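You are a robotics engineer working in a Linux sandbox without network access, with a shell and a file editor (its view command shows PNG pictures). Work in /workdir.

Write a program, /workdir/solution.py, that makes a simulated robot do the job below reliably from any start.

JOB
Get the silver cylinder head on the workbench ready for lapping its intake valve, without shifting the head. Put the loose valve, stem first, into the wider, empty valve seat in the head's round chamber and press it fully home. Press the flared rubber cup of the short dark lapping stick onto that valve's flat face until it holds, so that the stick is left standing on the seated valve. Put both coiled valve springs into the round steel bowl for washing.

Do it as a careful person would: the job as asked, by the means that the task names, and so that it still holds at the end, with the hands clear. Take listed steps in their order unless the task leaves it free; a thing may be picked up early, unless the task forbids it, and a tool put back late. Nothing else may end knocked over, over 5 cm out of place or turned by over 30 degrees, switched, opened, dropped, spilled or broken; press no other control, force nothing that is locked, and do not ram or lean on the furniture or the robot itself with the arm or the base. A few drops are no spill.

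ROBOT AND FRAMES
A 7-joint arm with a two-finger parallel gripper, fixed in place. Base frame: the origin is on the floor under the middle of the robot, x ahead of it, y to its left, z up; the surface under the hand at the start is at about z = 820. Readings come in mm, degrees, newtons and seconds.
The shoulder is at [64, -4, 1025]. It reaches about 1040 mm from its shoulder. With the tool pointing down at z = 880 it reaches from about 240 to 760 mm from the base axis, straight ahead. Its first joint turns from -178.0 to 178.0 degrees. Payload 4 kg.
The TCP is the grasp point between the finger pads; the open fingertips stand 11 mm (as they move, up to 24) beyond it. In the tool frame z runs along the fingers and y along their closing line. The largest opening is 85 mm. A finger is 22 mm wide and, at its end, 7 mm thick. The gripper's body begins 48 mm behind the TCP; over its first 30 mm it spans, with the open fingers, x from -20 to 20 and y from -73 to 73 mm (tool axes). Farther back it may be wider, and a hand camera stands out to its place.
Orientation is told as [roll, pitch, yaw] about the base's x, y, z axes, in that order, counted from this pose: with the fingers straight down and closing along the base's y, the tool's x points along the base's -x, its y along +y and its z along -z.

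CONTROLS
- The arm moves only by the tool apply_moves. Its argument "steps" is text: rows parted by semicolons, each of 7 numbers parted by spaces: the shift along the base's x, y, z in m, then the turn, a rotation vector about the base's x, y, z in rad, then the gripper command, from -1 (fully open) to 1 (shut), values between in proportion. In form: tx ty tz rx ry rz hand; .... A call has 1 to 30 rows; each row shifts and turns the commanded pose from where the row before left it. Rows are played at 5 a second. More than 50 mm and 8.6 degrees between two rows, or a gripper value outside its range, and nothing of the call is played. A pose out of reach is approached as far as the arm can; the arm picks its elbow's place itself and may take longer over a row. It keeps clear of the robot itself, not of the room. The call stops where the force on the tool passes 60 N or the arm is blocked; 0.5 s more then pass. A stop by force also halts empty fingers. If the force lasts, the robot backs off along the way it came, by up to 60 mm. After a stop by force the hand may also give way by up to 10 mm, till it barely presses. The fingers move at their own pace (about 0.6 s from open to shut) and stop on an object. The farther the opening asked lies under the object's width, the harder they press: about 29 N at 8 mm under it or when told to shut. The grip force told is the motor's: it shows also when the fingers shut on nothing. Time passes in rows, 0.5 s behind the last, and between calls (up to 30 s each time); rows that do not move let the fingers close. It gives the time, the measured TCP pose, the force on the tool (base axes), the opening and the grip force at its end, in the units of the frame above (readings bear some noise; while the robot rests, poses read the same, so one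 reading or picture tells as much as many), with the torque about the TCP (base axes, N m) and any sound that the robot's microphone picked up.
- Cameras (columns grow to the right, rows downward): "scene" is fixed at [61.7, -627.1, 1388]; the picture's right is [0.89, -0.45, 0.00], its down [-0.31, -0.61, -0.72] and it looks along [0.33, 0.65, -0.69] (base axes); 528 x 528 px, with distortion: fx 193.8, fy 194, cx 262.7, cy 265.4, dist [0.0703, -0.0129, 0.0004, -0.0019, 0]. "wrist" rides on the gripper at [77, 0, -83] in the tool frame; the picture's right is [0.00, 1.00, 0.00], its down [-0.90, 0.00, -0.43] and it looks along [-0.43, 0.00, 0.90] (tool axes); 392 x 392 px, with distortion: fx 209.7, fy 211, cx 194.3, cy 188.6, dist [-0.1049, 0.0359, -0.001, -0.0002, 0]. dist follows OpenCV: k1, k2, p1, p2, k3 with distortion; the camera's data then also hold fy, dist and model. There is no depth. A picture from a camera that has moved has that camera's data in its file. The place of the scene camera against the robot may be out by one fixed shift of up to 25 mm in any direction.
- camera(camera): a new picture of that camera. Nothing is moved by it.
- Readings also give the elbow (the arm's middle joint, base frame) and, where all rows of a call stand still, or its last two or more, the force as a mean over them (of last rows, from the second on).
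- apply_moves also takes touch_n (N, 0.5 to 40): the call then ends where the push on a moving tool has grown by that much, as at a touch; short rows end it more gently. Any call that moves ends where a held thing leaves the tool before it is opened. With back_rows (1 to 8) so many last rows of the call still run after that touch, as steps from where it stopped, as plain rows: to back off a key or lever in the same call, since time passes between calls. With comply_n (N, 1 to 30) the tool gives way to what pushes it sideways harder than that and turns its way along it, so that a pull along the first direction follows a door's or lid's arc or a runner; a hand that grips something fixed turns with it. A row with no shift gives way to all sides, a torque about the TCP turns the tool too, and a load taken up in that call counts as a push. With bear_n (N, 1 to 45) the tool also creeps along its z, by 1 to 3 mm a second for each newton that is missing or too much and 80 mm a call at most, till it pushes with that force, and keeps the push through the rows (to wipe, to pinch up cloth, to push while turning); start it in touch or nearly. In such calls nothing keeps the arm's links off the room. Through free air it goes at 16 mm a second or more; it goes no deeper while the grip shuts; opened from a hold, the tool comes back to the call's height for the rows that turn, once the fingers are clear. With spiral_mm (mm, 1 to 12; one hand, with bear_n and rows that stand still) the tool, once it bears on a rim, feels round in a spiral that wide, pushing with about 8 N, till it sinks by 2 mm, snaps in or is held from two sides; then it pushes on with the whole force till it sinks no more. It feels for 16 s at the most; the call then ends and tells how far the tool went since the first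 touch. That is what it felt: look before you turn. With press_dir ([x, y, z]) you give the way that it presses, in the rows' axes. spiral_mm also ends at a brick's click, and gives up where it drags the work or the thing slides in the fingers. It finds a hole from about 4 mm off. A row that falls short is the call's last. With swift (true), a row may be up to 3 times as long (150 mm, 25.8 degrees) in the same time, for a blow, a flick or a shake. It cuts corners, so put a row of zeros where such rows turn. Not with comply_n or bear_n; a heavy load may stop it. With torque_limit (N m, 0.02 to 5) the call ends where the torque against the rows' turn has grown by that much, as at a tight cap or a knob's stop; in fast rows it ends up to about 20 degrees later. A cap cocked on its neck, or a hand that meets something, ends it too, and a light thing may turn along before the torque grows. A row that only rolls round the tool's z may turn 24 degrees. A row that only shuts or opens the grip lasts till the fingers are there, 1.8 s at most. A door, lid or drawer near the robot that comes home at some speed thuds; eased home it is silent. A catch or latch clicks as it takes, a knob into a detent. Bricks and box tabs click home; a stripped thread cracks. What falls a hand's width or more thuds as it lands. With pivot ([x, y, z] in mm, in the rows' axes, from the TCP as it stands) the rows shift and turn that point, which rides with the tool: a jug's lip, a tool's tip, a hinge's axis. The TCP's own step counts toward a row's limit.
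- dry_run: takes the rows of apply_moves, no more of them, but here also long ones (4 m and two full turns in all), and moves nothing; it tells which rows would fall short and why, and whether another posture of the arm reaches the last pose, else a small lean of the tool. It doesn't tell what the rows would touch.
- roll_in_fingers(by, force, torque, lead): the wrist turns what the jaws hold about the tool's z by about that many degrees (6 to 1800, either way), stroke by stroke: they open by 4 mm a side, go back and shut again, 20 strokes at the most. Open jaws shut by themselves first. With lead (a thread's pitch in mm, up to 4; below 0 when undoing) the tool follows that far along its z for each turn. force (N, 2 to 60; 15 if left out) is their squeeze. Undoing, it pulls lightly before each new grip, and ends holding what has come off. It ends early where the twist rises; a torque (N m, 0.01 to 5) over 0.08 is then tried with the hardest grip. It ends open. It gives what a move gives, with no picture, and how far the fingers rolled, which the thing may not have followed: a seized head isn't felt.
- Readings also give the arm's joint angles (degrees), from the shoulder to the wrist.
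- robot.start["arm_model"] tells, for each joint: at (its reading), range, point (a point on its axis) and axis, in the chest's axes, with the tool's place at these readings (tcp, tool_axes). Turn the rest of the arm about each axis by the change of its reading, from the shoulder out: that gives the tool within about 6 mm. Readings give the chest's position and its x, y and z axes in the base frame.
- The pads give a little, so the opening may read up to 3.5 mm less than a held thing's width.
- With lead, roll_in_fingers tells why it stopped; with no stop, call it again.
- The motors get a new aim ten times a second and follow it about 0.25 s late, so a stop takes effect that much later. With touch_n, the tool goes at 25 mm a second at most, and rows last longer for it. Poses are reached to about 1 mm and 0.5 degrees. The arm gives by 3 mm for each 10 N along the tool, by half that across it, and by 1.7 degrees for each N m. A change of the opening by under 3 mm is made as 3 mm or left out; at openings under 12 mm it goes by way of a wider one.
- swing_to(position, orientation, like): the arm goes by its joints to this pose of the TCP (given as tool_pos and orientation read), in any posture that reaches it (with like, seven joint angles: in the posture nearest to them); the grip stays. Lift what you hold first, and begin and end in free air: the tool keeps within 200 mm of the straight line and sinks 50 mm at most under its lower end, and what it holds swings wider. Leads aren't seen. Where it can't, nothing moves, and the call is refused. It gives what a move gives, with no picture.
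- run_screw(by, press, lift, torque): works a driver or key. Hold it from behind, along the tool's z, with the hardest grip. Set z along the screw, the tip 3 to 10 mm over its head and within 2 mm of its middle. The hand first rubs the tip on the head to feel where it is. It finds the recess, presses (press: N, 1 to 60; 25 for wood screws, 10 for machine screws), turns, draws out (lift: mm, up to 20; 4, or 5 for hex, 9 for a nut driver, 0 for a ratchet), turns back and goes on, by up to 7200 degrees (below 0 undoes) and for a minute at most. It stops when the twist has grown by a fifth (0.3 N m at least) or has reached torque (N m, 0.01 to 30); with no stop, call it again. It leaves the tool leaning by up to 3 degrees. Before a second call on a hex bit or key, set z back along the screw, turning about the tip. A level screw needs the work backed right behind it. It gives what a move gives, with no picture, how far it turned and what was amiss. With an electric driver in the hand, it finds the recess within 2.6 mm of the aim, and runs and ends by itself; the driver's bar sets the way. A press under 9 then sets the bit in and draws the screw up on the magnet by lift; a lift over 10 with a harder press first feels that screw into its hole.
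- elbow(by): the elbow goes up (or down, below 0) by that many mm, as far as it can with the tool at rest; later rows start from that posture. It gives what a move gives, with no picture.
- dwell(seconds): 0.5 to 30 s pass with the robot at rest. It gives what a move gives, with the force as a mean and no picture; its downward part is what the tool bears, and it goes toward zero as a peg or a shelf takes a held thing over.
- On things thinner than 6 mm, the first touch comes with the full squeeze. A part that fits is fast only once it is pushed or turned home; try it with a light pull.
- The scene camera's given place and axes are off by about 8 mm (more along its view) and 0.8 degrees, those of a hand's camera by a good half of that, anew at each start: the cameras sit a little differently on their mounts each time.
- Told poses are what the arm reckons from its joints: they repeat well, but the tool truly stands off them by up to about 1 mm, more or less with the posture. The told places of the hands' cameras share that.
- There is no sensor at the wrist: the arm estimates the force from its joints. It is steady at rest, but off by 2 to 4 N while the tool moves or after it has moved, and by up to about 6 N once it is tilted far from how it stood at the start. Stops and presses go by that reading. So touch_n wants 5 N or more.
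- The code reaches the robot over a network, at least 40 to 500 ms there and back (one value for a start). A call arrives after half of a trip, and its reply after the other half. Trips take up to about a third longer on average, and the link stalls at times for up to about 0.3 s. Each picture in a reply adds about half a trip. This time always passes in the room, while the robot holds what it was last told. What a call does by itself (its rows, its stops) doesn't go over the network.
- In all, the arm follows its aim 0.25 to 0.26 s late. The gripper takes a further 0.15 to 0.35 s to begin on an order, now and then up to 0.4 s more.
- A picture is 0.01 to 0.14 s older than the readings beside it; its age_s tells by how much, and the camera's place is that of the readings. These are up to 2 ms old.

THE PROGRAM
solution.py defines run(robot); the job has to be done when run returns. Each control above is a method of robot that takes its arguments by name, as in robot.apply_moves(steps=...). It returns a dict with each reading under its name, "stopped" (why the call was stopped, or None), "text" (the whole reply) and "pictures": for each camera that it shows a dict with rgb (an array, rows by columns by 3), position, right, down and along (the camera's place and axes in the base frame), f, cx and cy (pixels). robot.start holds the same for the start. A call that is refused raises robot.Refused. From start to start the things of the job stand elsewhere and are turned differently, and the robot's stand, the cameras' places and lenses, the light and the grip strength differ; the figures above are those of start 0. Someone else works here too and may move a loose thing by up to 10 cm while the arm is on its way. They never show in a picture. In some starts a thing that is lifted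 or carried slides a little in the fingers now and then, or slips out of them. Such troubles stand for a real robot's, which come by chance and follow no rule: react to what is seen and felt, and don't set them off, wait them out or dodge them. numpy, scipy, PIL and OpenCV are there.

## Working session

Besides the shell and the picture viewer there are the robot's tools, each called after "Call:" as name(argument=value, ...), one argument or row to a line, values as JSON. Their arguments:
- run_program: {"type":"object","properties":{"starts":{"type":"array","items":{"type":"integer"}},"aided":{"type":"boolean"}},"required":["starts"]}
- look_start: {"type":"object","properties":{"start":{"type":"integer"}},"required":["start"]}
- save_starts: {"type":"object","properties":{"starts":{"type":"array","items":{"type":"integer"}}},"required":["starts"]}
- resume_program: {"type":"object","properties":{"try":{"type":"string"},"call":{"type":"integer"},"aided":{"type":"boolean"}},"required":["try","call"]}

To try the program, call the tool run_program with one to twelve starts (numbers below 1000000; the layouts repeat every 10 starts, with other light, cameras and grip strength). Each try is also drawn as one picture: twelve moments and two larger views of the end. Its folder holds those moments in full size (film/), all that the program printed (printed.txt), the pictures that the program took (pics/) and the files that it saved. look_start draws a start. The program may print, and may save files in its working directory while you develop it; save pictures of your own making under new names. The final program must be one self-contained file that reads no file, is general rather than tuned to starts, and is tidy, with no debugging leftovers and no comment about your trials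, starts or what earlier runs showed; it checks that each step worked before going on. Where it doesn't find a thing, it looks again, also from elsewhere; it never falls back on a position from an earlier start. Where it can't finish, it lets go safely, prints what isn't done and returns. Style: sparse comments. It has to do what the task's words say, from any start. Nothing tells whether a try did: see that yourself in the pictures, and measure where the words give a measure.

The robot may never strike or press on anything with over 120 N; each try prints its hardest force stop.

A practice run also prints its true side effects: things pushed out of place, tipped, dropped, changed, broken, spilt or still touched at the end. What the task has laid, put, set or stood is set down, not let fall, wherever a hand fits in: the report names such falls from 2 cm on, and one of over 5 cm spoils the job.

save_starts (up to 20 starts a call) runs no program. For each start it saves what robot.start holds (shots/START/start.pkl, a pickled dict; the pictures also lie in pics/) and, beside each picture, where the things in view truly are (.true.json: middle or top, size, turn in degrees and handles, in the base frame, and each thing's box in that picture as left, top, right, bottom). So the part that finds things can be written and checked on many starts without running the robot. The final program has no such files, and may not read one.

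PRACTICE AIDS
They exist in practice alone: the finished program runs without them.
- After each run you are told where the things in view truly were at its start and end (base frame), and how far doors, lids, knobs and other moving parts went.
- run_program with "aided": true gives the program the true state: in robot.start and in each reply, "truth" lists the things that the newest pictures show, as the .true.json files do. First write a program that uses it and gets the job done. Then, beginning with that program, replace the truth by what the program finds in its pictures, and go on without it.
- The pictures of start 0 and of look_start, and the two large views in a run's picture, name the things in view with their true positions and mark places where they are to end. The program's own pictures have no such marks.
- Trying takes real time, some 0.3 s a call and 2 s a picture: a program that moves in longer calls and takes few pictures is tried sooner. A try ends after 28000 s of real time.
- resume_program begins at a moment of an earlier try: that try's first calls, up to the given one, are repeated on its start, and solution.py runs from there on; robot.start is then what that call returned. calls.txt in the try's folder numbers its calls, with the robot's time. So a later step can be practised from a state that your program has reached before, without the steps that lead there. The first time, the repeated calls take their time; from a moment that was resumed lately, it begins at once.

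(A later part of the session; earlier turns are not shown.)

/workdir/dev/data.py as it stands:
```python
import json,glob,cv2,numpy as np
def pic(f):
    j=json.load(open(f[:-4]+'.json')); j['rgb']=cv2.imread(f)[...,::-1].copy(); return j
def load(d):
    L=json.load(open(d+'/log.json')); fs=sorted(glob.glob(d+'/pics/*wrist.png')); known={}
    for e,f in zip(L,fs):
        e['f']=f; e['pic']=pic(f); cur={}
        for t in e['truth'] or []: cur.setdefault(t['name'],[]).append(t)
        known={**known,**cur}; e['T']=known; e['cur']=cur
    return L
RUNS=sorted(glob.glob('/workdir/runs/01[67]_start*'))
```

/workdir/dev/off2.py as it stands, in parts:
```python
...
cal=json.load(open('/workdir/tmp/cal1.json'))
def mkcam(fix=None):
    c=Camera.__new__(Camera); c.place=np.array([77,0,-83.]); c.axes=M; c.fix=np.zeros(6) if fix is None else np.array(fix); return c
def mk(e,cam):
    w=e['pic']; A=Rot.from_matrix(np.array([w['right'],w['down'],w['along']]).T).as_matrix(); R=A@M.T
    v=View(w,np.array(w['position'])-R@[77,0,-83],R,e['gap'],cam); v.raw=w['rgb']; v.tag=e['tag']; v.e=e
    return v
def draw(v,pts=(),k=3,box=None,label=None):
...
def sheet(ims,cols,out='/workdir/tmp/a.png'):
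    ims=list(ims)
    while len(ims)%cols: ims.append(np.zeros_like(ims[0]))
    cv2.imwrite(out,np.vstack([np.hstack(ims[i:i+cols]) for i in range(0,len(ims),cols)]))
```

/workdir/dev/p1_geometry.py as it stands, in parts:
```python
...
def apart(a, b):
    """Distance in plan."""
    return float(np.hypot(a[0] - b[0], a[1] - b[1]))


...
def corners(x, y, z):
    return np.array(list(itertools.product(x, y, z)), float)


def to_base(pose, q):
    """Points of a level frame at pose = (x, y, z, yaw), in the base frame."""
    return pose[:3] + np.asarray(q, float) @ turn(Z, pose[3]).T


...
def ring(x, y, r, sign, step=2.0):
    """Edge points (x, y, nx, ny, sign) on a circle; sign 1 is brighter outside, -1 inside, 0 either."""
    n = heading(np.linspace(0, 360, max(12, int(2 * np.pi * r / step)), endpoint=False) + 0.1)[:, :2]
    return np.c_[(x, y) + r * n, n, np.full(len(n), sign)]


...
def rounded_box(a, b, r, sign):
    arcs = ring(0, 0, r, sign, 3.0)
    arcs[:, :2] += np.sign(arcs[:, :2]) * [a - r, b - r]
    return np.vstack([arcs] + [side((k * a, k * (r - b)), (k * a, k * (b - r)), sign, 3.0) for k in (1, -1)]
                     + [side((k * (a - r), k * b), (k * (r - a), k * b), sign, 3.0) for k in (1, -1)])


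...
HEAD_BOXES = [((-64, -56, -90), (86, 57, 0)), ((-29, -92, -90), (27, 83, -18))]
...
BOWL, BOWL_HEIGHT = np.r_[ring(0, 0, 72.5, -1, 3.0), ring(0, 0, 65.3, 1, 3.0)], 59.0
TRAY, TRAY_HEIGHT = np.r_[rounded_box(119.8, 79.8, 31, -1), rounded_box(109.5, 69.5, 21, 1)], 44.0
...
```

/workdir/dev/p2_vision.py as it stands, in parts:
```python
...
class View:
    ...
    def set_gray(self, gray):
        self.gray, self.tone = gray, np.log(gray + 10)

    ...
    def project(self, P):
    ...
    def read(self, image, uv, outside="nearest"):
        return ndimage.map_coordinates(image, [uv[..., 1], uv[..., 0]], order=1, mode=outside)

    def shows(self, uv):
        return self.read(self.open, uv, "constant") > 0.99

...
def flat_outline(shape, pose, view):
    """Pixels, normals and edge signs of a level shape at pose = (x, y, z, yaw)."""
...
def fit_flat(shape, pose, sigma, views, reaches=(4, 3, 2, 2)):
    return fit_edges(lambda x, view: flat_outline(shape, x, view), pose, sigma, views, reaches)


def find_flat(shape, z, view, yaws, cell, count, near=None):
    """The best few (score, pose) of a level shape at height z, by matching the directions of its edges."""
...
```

View /workdir/tmp/a.png

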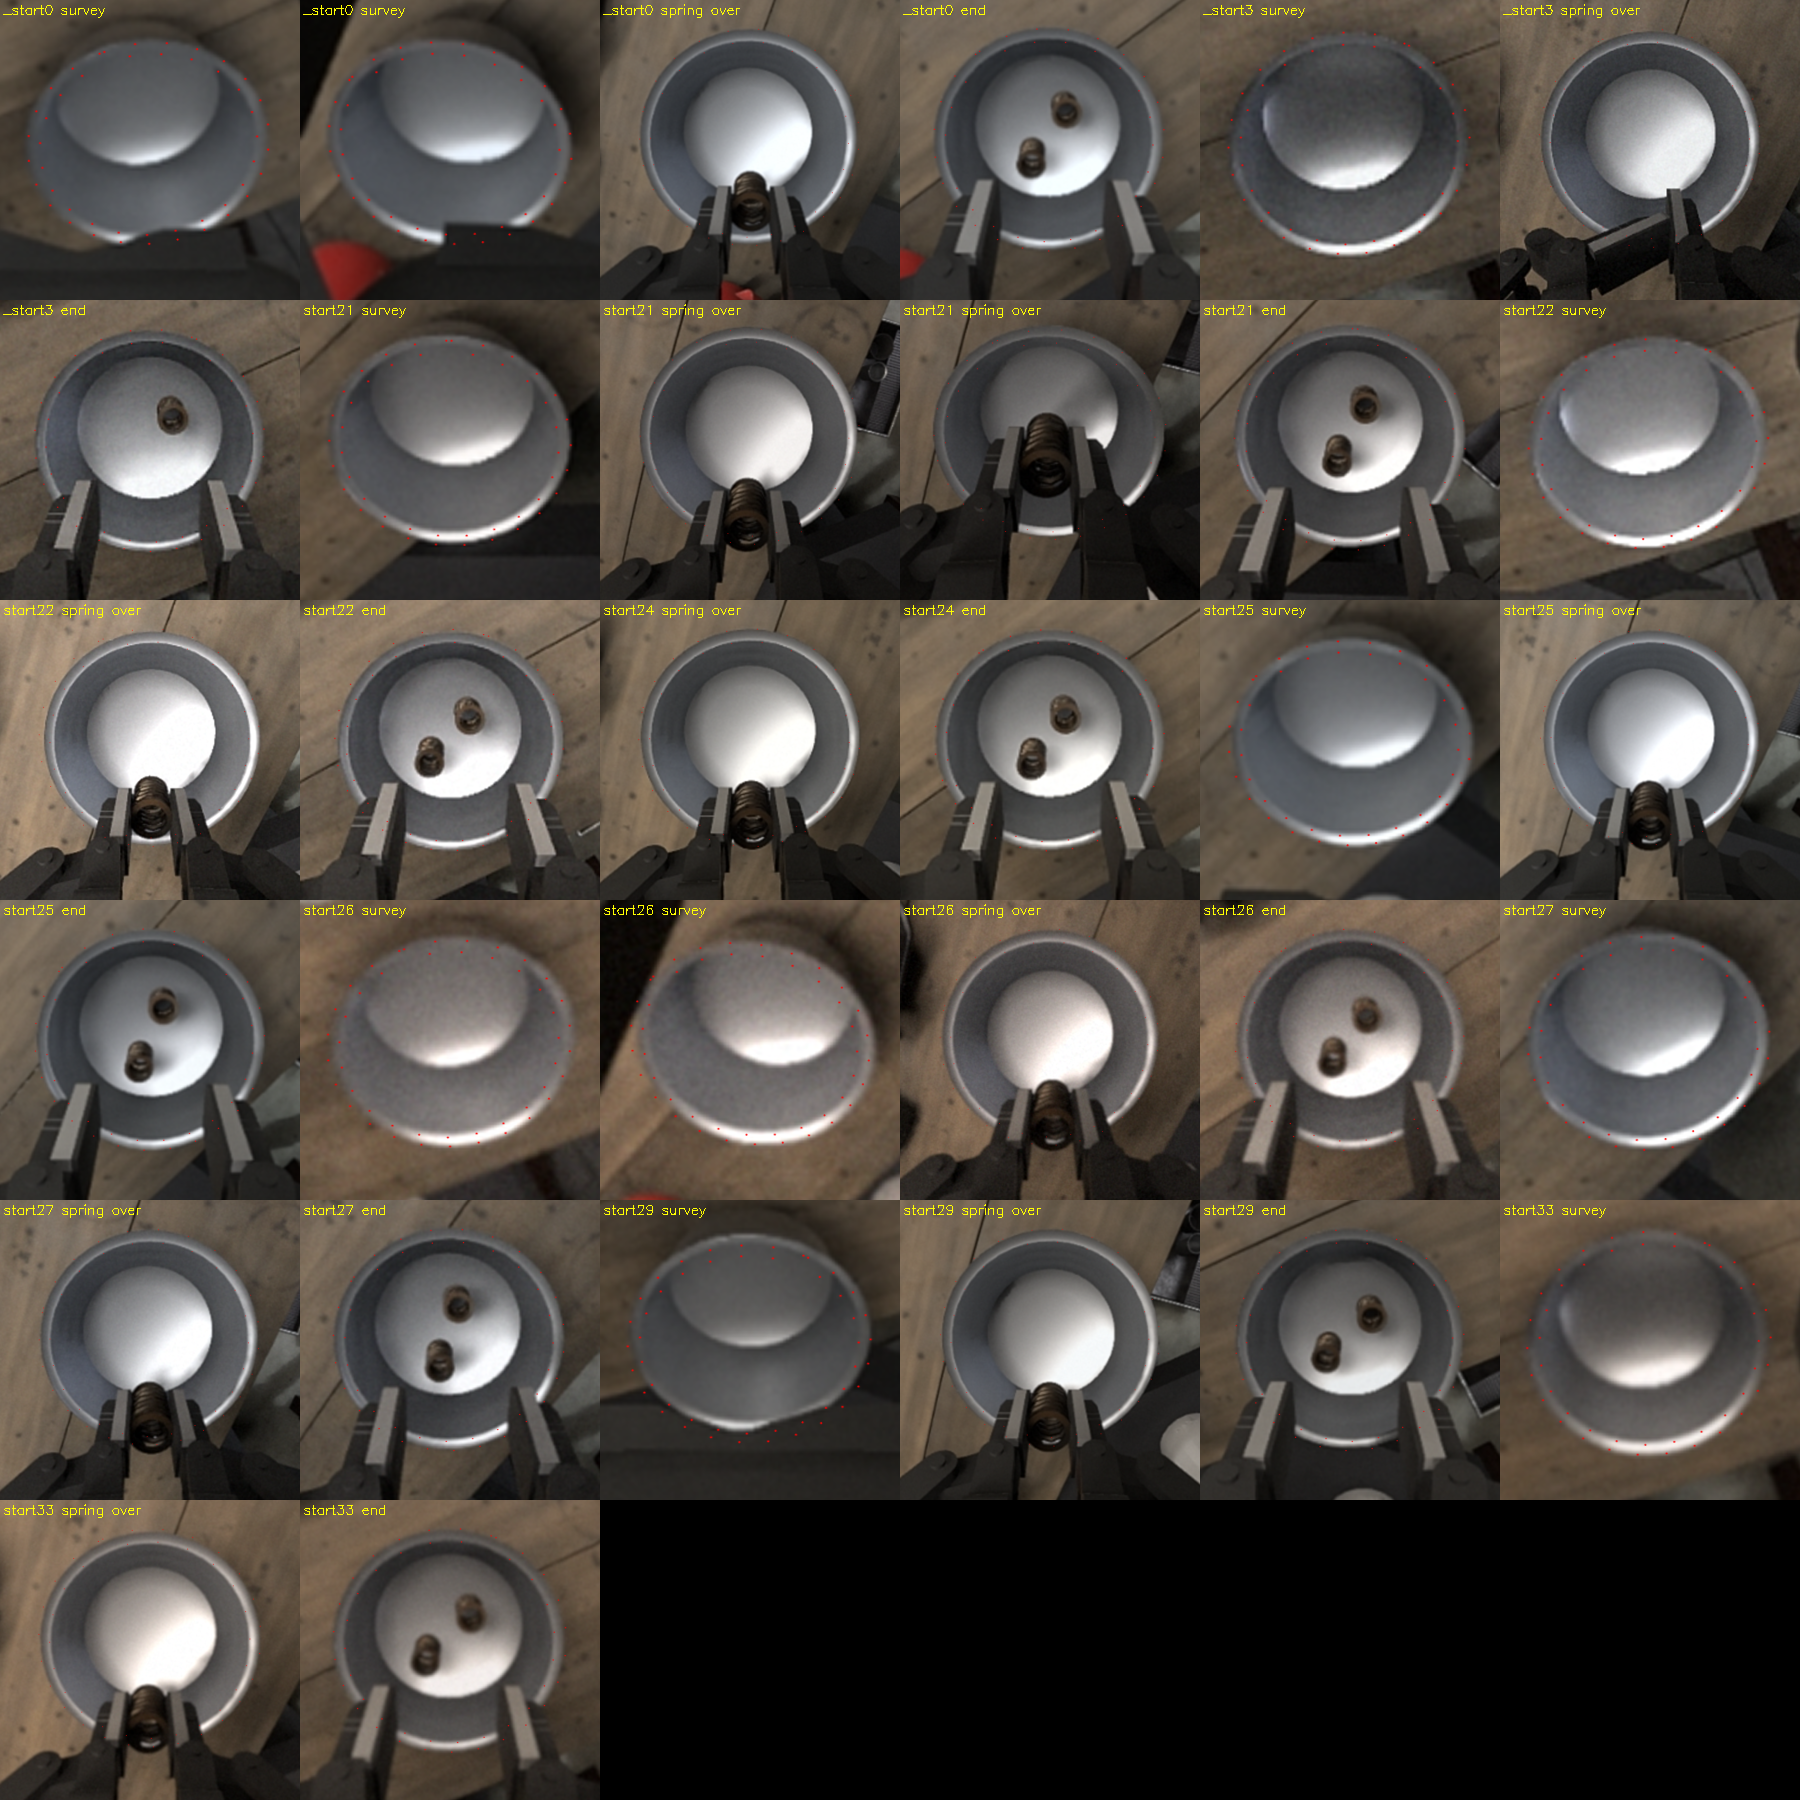

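```bash
cd /workdir && cat > tmp/u1.py <<'EOF'
exec(open('/workdir/dev/off2.py').read())
def tinted(v,k,e):
    w=copy.copy(v); rgb=cv2.GaussianBlur(v.raw.astype(np.float32),(0,0),0.9)+10
    w.set_gray(100*(rgb[...,2]/rgb[...,0])**k*(rgb.mean(2)/100)**e); return w
for k,ex in((2,0.0),(2,0.3)):
  print(k,ex)
  for run in RUNS[::2]+RUNS[-2:-1]:
    L=load(run); x=np.array(cal[run]); cam=mkcam(x[4:10]); z=x[2]-90
    vs=[tinted(mk(e,cam),k,ex) for e in L if e['tag'] in('survey','head','end','spring over','spring far')]
    T=L[9]['T']
    for name,shape,h,yaws in (('steel wash bowl',ring(0,0,72.5,-1,3.0),BOWL_HEIGHT,[0]),('steel valve tray',rounded_box(119.8, 79.8, 31, -1),TRAY_HEIGHT,range(0,180,4))):
        t0=time.time(); c=[]
        for v in vs:
            for s,p in find_flat(shape,z+h,v,yaws,2.0,2):
                q,share=fit_flat(shape,p,(10,10,0.01,5),[v]); c.append((s,share,q))
        t=np.array(T[name][0]['centre']) if name in T else np.zeros(3)
        good=[(round(s,2),round(float(sh),2),round(apart(q,t),1)) for s,sh,q in c if apart(q,t)<15]
        bad=sorted([(round(s,2),round(float(sh),2)) for s,sh,q in c if apart(q,t)>=15])[::-1]
        print(run[-7:],name[6:],'good',good,'bad',bad[:2],max([b[1] for b in bad]))
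EOF
python3 tmp/u1.py
```

```text
2 0.0
_start0 wash bowl good [(0.66, 0.33, 2.2), (0.55, 0.28, 2.0), (0.3, 0.31, 2.8), (0.31, 0.4, 3.6), (0.59, 0.22, 3.6), (0.67, 0.22, 0.5), (0.52, 0.3, 0.4), (0.63, 0.37, 0.5)] bad [(0.39, 0.09), (0.33, 0.06)] 0.18
_start0 valve tray good [(0.64, 0.3, 1.7), (0.39, 0.23, 1.7), (0.46, 0.22, 1.3)] bad [(0.35, 0.05), (0.34, 0.21)] 0.34
start21 wash bowl good [(0.38, 0.27, 4.5), (0.61, 0.29, 4.3), (0.27, 0.25, 2.2), (0.51, 0.17, 0.8), (0.48, 0.19, 2.4), (0.52, 0.29, 1.7)] bad [(0.33, 0.06), (0.32, 0.06)] 0.08
start21 valve tray good [(0.43, 0.46, 2.5), (0.65, 0.35, 1.3), (0.54, 0.23, 3.0), (0.46, 0.23, 2.7), (0.49, 0.21, 2.1)] bad [(0.34, 0.21), (0.34, 0.11)] 0.32
start24 wash bowl good [(0.48, 0.49, 3.2), (0.3, 0.47, 4.2), (0.44, 0.48, 2.7), (0.31, 0.51, 4.4), (0.64, 0.19, 2.5), (0.5, 0.3, 1.5), (0.63, 0.31, 0.2)] bad [(0.34, 0.04), (0.31, 0.05)] 0.11
start24 valve tray good [(0.46, 0.51, 4.4), (0.65, 0.37, 0.4), (0.38, 0.28, 0.6), (0.45, 0.29, 1.2)] bad [(0.35, 0.23), (0.35, 0.23)] 0.26
start26 wash bowl good [(0.38, 0.27, 2.8), (0.72, 0.3, 3.7), (0.68, 0.32, 5.4), (0.62, 0.24, 2.3), (0.41, 0.33, 2.6), (0.47, 0.25, 4.2), (0.66, 0.19, 0.6), (0.52, 0.18, 2.5), (0.61, 0.25, 1.8)] bad [(0.39, 0.08), (0.33, 0.05)] 0.08
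start26 valve tray good [(0.38, 0.32, 5.1), (0.65, 0.29, 0.7), (0.44, 0.17, 1.8), (0.51, 0.17, 2.1)] bad [(0.38, 0.12), (0.37, 0.08)] 0.19
start29 wash bowl good [(0.57, 0.25, 8.1), (0.3, 0.27, 8.4), (0.31, 0.15, 11.3), (0.55, 0.16, 1.1), (0.39, 0.19, 1.1), (0.52, 0.21, 0.0)] bad [(0.37, 0.06), (0.33, 0.06)] 0.12
start29 valve tray good [(0.47, 0.54, 5.8), (0.65, 0.33, 2.2), (0.57, 0.26, 2.7), (0.43, 0.25, 1.5), (0.49, 0.19, 0.4)] bad [(0.38, 0.14), (0.36, 0.13)] 0.31
start29 wash bowl good [(0.57, 0.25, 8.1), (0.3, 0.27, 8.4), (0.31, 0.15, 11.3), (0.55, 0.16, 1.1), (0.39, 0.19, 1.1), (0.52, 0.21, 0.0)] bad [(0.37, 0.06), (0.33, 0.06)] 0.12
start29 valve tray good [(0.47, 0.54, 5.8), (0.65, 0.33, 2.2), (0.57, 0.26, 2.7), (0.43, 0.25, 1.5), (0.49, 0.19, 0.4)] bad [(0.38, 0.14), (0.36, 0.13)] 0.31
2 0.3
_start0 wash bowl good [(0.72, 0.44, 1.7), (0.6, 0.43, 1.3), (0.32, 0.41, 2.8), (0.33, 0.58, 3.4), (0.65, 0.32, 3.3), (0.68, 0.15, 0.7), (0.53, 0.32, 1.5), (0.64, 0.33, 1.5)] bad [(0.4, 0.15), (0.35, 0.07)] 0.15
_start0 valve tray good [(0.34, 0.77, 3.2), (0.72, 0.55, 1.1), (0.48, 0.38, 0.7), (0.56, 0.39, 1.1)] bad [(0.45, 0.29), (0.43, 0.16)] 0.29
start21 wash bowl good [(0.49, 0.56, 2.2), (0.77, 0.61, 3.2), (0.43, 0.68, 3.5), (0.31, 0.56, 5.0), (0.64, 0.17, 2.0), (0.52, 0.27, 2.8), (0.63, 0.28, 2.6)] bad [(0.39, 0.13), (0.35, 0.1)] 0.26
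start21 valve tray good [(0.48, 0.84, 1.9), (0.72, 0.54, 1.7), (0.72, 0.58, 3.1), (0.55, 0.4, 2.1), (0.6, 0.39, 2.1)] bad [(0.46, 0.31), (0.46, 0.29)] 0.38
start24 wash bowl good [(0.5, 0.6, 2.8), (0.32, 0.72, 3.5), (0.45, 0.6, 2.6), (0.32, 0.66, 4.1), (0.64, 0.2, 3.0), (0.51, 0.25, 1.6), (0.64, 0.31, 1.1)] bad [(0.37, 0.08), (0.36, 0.14)] 0.18
start24 valve tray good [(0.51, 0.88, 3.7), (0.71, 0.59, 0.5), (0.46, 0.51, 0.8), (0.54, 0.52, 1.0)] bad [(0.45, 0.31), (0.41, 0.21)] 0.51
start26 wash bowl good [(0.41, 0.44, 1.5), (0.76, 0.44, 3.6), (0.72, 0.5, 5.0), (0.64, 0.3, 2.2), (0.42, 0.41, 2.6), (0.59, 0.35, 3.8), (0.65, 0.24, 0.6), (0.53, 0.16, 1.1), (0.62, 0.21, 2.3)] bad [(0.4, 0.13), (0.37, 0.06)] 0.17
start26 valve tray good [(0.43, 0.66, 4.8), (0.72, 0.48, 0.6), (0.52, 0.3, 0.6), (0.59, 0.33, 0.7)] bad [(0.45, 0.25), (0.43, 0.16)] 0.26
start29 wash bowl good [(0.72, 0.42, 7.8), (0.38, 0.44, 8.0), (0.49, 0.4, 10.1), (0.62, 0.16, 0.6), (0.45, 0.19, 0.4), (0.6, 0.19, 0.8)] bad [(0.39, 0.13), (0.35, 0.09)] 0.26
start29 valve tray good [(0.51, 0.9, 5.2), (0.72, 0.53, 2.6), (0.72, 0.56, 1.9), (0.53, 0.49, 1.2), (0.59, 0.39, 0.4)] bad [(0.46, 0.28), (0.46, 0.28)] 0.37
start29 wash bowl good [(0.72, 0.42, 7.8), (0.38, 0.44, 8.0), (0.49, 0.4, 10.1), (0.62, 0.16, 0.6), (0.45, 0.19, 0.4), (0.6, 0.19, 0.8)] bad [(0.39, 0.13), (0.35, 0.09)] 0.26
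start29 valve tray good [(0.51, 0.9, 5.2), (0.72, 0.53, 2.6), (0.72, 0.56, 1.9), (0.53, 0.49, 1.2), (0.59, 0.39, 0.4)] bad [(0.46, 0.28), (0.46, 0.28)] 0.37
```

```bash
cd /workdir && cat dev/ex7.py && cut -c1-420 runs/018_start8/printed.txt | grep -v -i "centre" | head -24; grep -h "!!" runs/01[67]*/printed.txt | sed 's/.*\[\x27/[/' | cut -c1-110 | sort | uniq -c | sort -rn | head
```

```text
def run(robot):
    d = Dbg(robot); a = d.a; k = d.k
    print(robot.start['arm_model']['range'])
    def path(p1, y0, l0, y1, l1):
        n = int(max(abs(y1-y0)/7, abs(l1-l0)/6, np.linalg.norm(p1-a.p)/45, 1))+2; rows=[]; R=a.R
        for i in range(1,n+1):
            R1=tool_axes(y0+(y1-y0)*i/n, l0+(l1-l0)*i/n); rows.append(np.r_[(p1-a.p)/n/1000, Rot.from_matrix(R1@R.T).as_rotvec(), -1]); R=R1
        return rows
    def dry(rows):
        r = robot.dry_run(steps=";".join(" ".join("%.6f" % v for v in x) for x in rows)); print('DRY', {k:v for k,v in r.items()}); return r
    d.swing([560,-350,1100], tool_axes(160,-27)); print(a.r['text'], a.r.keys())
    dry(path(np.array([1000,-300,1000.]),160,-27,160,-27))
    dry(path(np.array([560,-350,1100.]),160,-27,350,-27))
    dry(path(np.array([560,-350,1100.]),160,-27,-30,-27))
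    for y in (100, 68, 38, 8, -22, 218, 248, 278):
        print(y); dry(path(np.array([523,-193,1080.]),160,-27,y,55))
    a.play(path(np.array([523,-193,1080.]),160,-27,38,55)); print(a.r['text'], a.r.keys(), a.r['pictures'].keys())
    r=robot.dwell(seconds=0.5); print(r['text'], r.keys())
    r=robot.camera(camera='wrist'); print(r['text'], r.keys())
    a.go([1200,-193,1080]); print(a.r['text'])
    a.play([np.r_[np.zeros(6),-1]]); print(a.r['text'])
    a.play([np.r_[-.02,np.zeros(5),-1]]); print(a.r['text'])
[[-175.0, 175.0], [-126.0, 126.0], [-175.0, 175.0], [2.0, 145.0], [-175.0, 175.0], [-117.0, 117.0], [-175.0, 175.0]]
t: 8.8
tool_pos: [559.9, -349.8, 1099.4]
orientation: [-0.1, 26.7, 159.9]
ft_force: [-1.3, 1.1, 0.4]
ft_torque: [-0.23, -0.18, 0.07]
finger_gap: 85.2
gripper_force: 0.1
joint angles: [-40.4, 23.1, -1.5, 73.4, -9.4, 58.4, 22.3]
elbow: [182.0, -111.0, 1411.9]
chest position: [-0.1, 0.1, 1024.7]
chest axes: [[1.0, 0.0, 0.0], [0.0, 1.0, 0.0], [0.0, 0.0, 1.0]] dict_keys(['stopped', 'text', 't', 'tool_pos', 'orientation', 'ft_force', 'ft_torque', 'finger_gap', 'gripper_force', 'joint angles', 'elbow', 'chest position', 'chest axes', 'truth', 'pictures'])
DRY {'stopped': None, 'text': 'would fall short: row 7, 8, 9, 10, 11, 12 (row 7: joint 4 at its end (1 is at the shoulder); short by 5.0 mm and 0.0 degrees; no clear posture reaches the last pose from here)', 'would fall short': 'row 7, 8, 9, 10, 11, 12 (row 7: joint 4 at its end (1 is at the shoulder); short by 5.0 mm and 0.0 degrees; no clear posture reaches the last pose from here)', 'truth': [{'name': 'intake val
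DRY {'stopped': None, 'text': 'would fall short: row 13, 14, 15, 16, 17, 18, 19, 20, 21, 22, 23, 24, 25, 26, 27, 28, 29 (row 13: joint 6 at its end (1 is at the shoulder); short by 1.0 mm and 3.0 degrees; no clear posture reaches the last pose from here)', 'would fall short': 'row 13, 14, 15, 16, 17, 18, 19, 20, 21, 22, 23, 24, 25, 26, 27, 28, 29 (row 13: joint 6 at its end (1 is at the shoulder); short by 1.0 mm and
DRY {'stopped': None, 'text': 'would fall short: row 18, 19, 20, 21, 22, 23, 24, 25, 26, 27, 28, 29 (row 18: joint 6 at its end (1 is at the shoulder); short by 1.0 mm and 5.0 degrees; no clear posture reaches the last pose from here)', 'would fall short': 'row 18, 19, 20, 21, 22, 23, 24, 25, 26, 27, 28, 29 (row 18: joint 6 at its end (1 is at the shoulder); short by 1.0 mm and 5.0 degrees; no clear posture reaches t
100
DRY {'stopped': None, 'text': 'would fall short: row 8, 9, 10, 11, 12, 13, 14, 15 (row 8: joint 6 at its end (1 is at the shoulder); short by 7.0 mm and 5.0 degrees; no clear posture reaches the last pose from here; it does with the tool turned by [2.0, -9.0, -12.0] degrees about the base axes)', 'would fall short': 'row 8, 9, 10, 11, 12, 13, 14, 15 (row 8: joint 6 at its end (1 is at the shoulder); short by 7.0 mm a
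68
38
8
-22
218
DRY {'stopped': None, 'text': 'would fall short: row 9, 10, 11, 12 (row 9: joint 6 at its end (1 is at the shoulder); short by 5.0 mm and 4.0 degrees; no clear posture reaches the last pose from here; it does with the tool turned by [2.0, -12.0, 9.0] degrees about the base axes)', 'would fall short': 'row 9, 10, 11, 12 (row 9: joint 6 at its end (1 is at the shoulder); short by 5.0 mm and 4.0 degrees; no clear postur
248
      5 [heard: snap', "stopped in row 6: the force on the tool changed by as much as was asked; the commanded pose no
      2 [heard: snap', "stopped in row 5: the force on the tool changed by as much as was asked; the commanded pose no
      1 [heard: thud', 'stopped in row 4: the held thing left the tool; the commanded pose is now the measured one']
      1 [heard: snap', "stopped in row 7: the force on the tool changed by as much as was asked; the commanded pose no
```

```bash
cd /workdir && cat > tmp/u3.py <<'EOF'
exec(open('/workdir/dev/off2.py').read())
ims=[]
run=RUNS[2]
L=load(run); x=np.array(cal[run]); cam=mkcam(x[4:10])
for e in L:
    if e['tag'] in('head','valve over','valve swung','valve high'):
        v=mk(e,cam); pts=[]
        for lo,hi in HEAD_BOXES:
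            c=corners(*zip(lo,hi))
            for a,b in itertools.combinations(c,2):
                if (a!=b).sum()==1: pts.append(np.linspace(a,b,25))
        ims.append(draw(v,[(v.project(to_base(x[:4],np.vstack(pts))),(0,0,255))],1,label=e['tag']))
for e in L:
    if e['tag'] in('spring near','spring far'):
        v=mk(e,cam); t=e['T']['steel valve tray'][0]; pts=[]
        pose=np.r_[t['centre'][:2],864,t['yaw']]
        s,p=find_flat(TRAY,864,v,range(0,180,4),2.,1)[0]; p,sh=fit_flat(TRAY,p,(10,10,.01,5),[v])
        ims.append(draw(v,[(flat_outline(TRAY,p,v)[0][::2],(0,0,255)),(flat_outline(rounded_box(100,60,14,1),p-[0,0,42,0],v)[0][::2],(0,255,0))],1,label=e['tag']))
sheet([cv2.resize(i,None,fx=1.15,fy=1.15) for i in ims],4)
EOF
python3 tmp/u3.py
```

```text
(no output)
```

View /workdir/tmp/a.png

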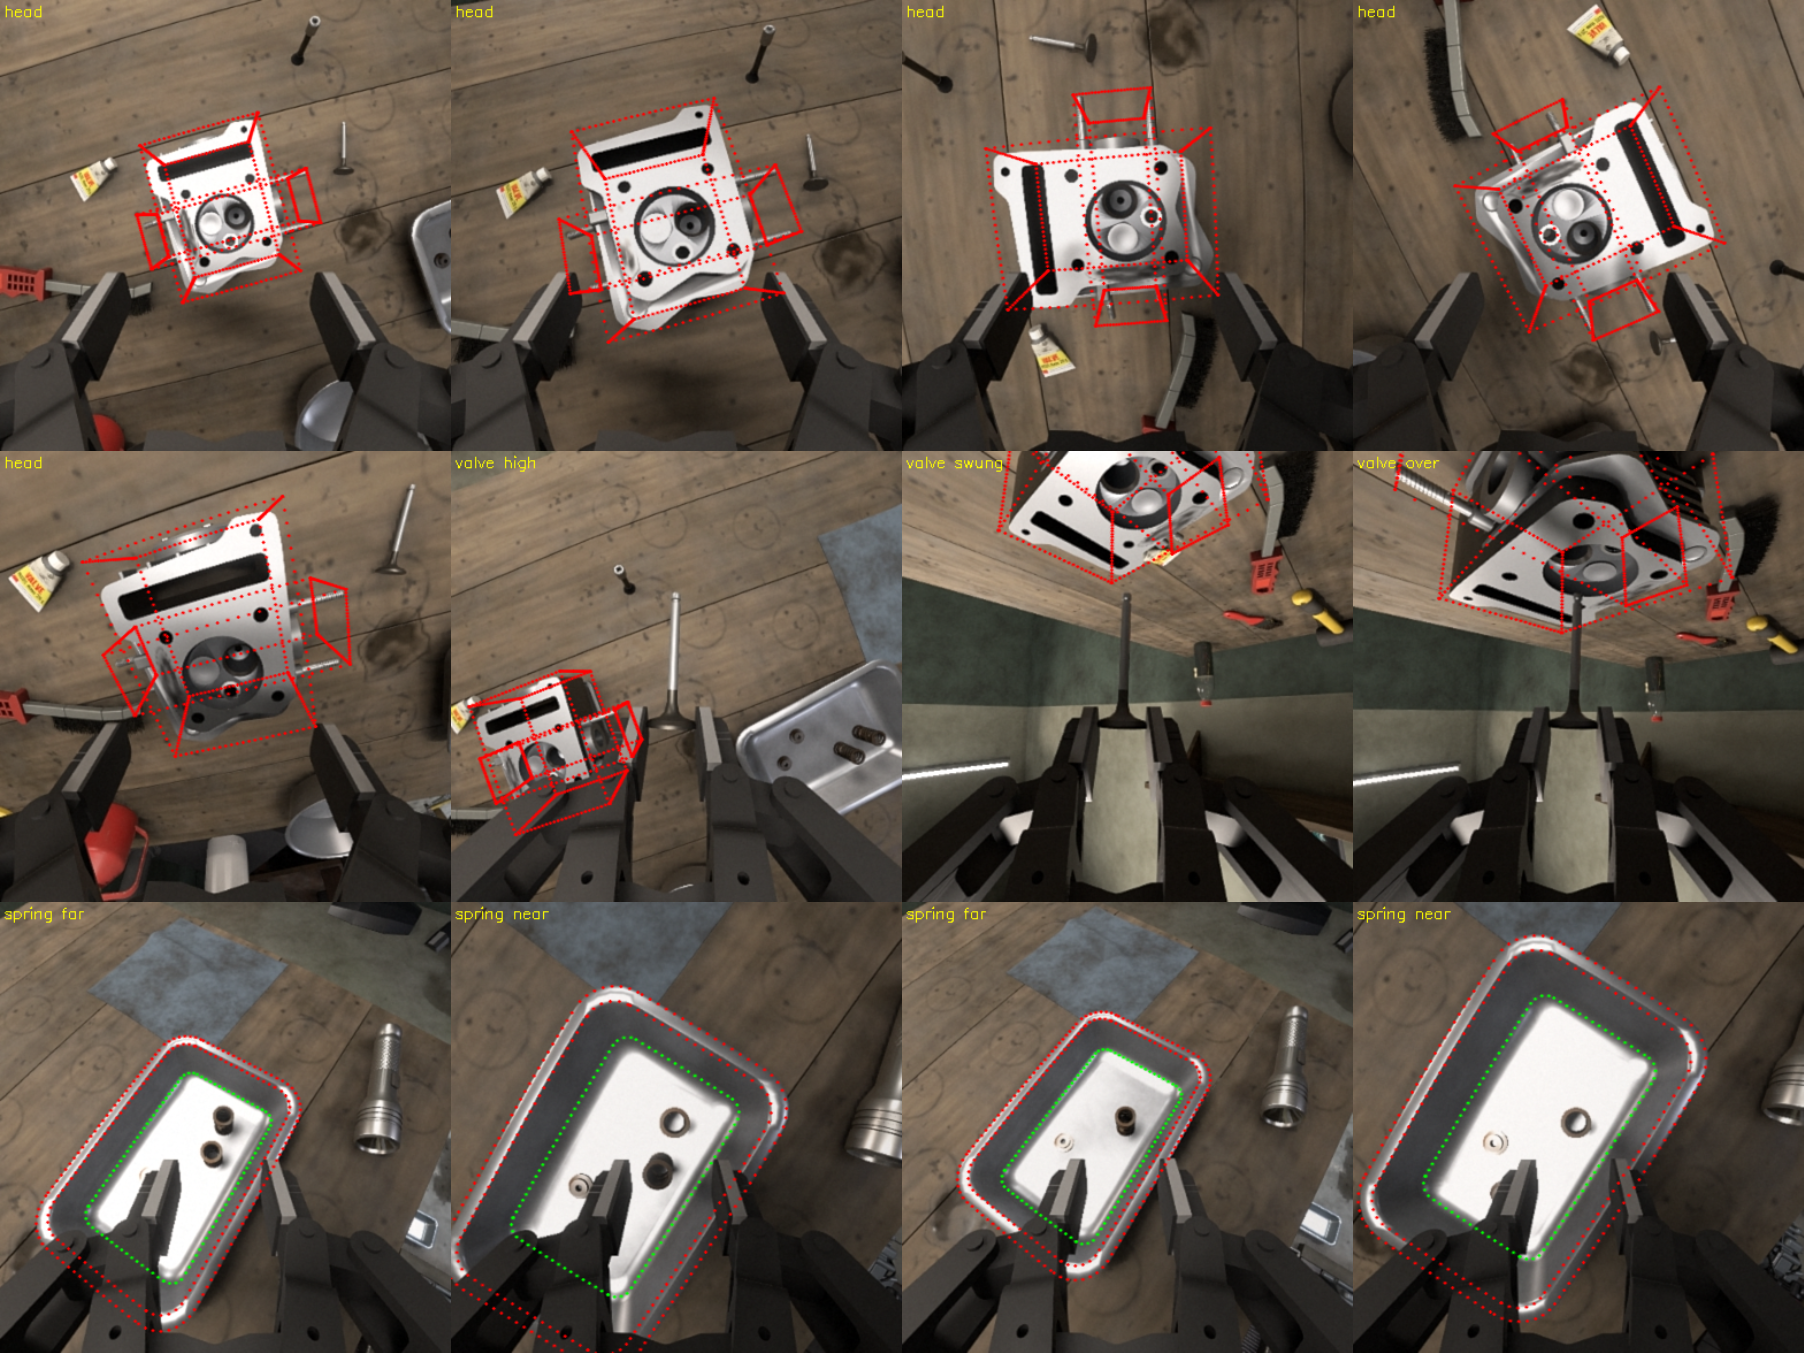

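```bash
cd /workdir && cat > tmp/u4.py <<'EOF'
exec(open('/workdir/dev/off2.py').read())
g=np.stack(np.meshgrid(np.arange(-80,101,2.),np.arange(-104,101,2.),np.arange(-88,1,4.),indexing='ij'),-1)
votes=np.zeros(g.shape[:3]); 
for run in RUNS:
    L=load(run); x=np.array(cal[run]); cam=mkcam(x[4:10])
    P=to_base(x[:4],g.reshape(-1,3))
    ref=None
    for e in L:
        v=mk(e,cam); rgb=cv2.GaussianBlur(v.raw.astype(np.float32),(0,0),0.7)+5; t=np.log(rgb[...,0]/rgb[...,2])
        if e['tag']=='head' and ref is None: ref=np.median(t)
    for e in L[1:]:
        v=mk(e,cam); rgb=cv2.GaussianBlur(v.raw.astype(np.float32),(0,0),0.7)+5; t=np.log(rgb[...,0]/rgb[...,2])
        if np.linalg.norm(v.pose()[0]-x[:3])>380: continue
        wood=cv2.erode(((t>ref-0.1)&(rgb.mean(2)>45)).astype(np.float32),np.ones((3,3)))
        eye,ax=v.pose(); uv=v.project(P); front=((P-eye)@ax[:,2])>20
        votes+=((v.read(wood,uv,'constant')>0.9)&front&v.shows(uv)).reshape(votes.shape)
occ=votes<6
ims=[]
for k in range(g.shape[2]-1,-1,-2):
    im=cv2.resize((255-np.clip(votes[:,:,k]*12,0,255)).astype(np.uint8).T[::-1],None,fx=4,fy=4,interpolation=cv2.INTER_NEAREST); im=cv2.cvtColor(im,cv2.COLOR_GRAY2BGR)
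    for lo,hi in HEAD_BOXES: cv2.rectangle(im,(int((lo[0]+81)*2),int((101-lo[1])*2)),(int((hi[0]+81)*2),int((101-hi[1])*2)),(0,0,255))
    cv2.putText(im,'z %d'%g[0,0,k,2],(3,14),0,0.5,(0,255,255),1); ims.append(im)
sheet(ims,4)
EOF
python3 tmp/u4.py
```

```text
(no output)
```

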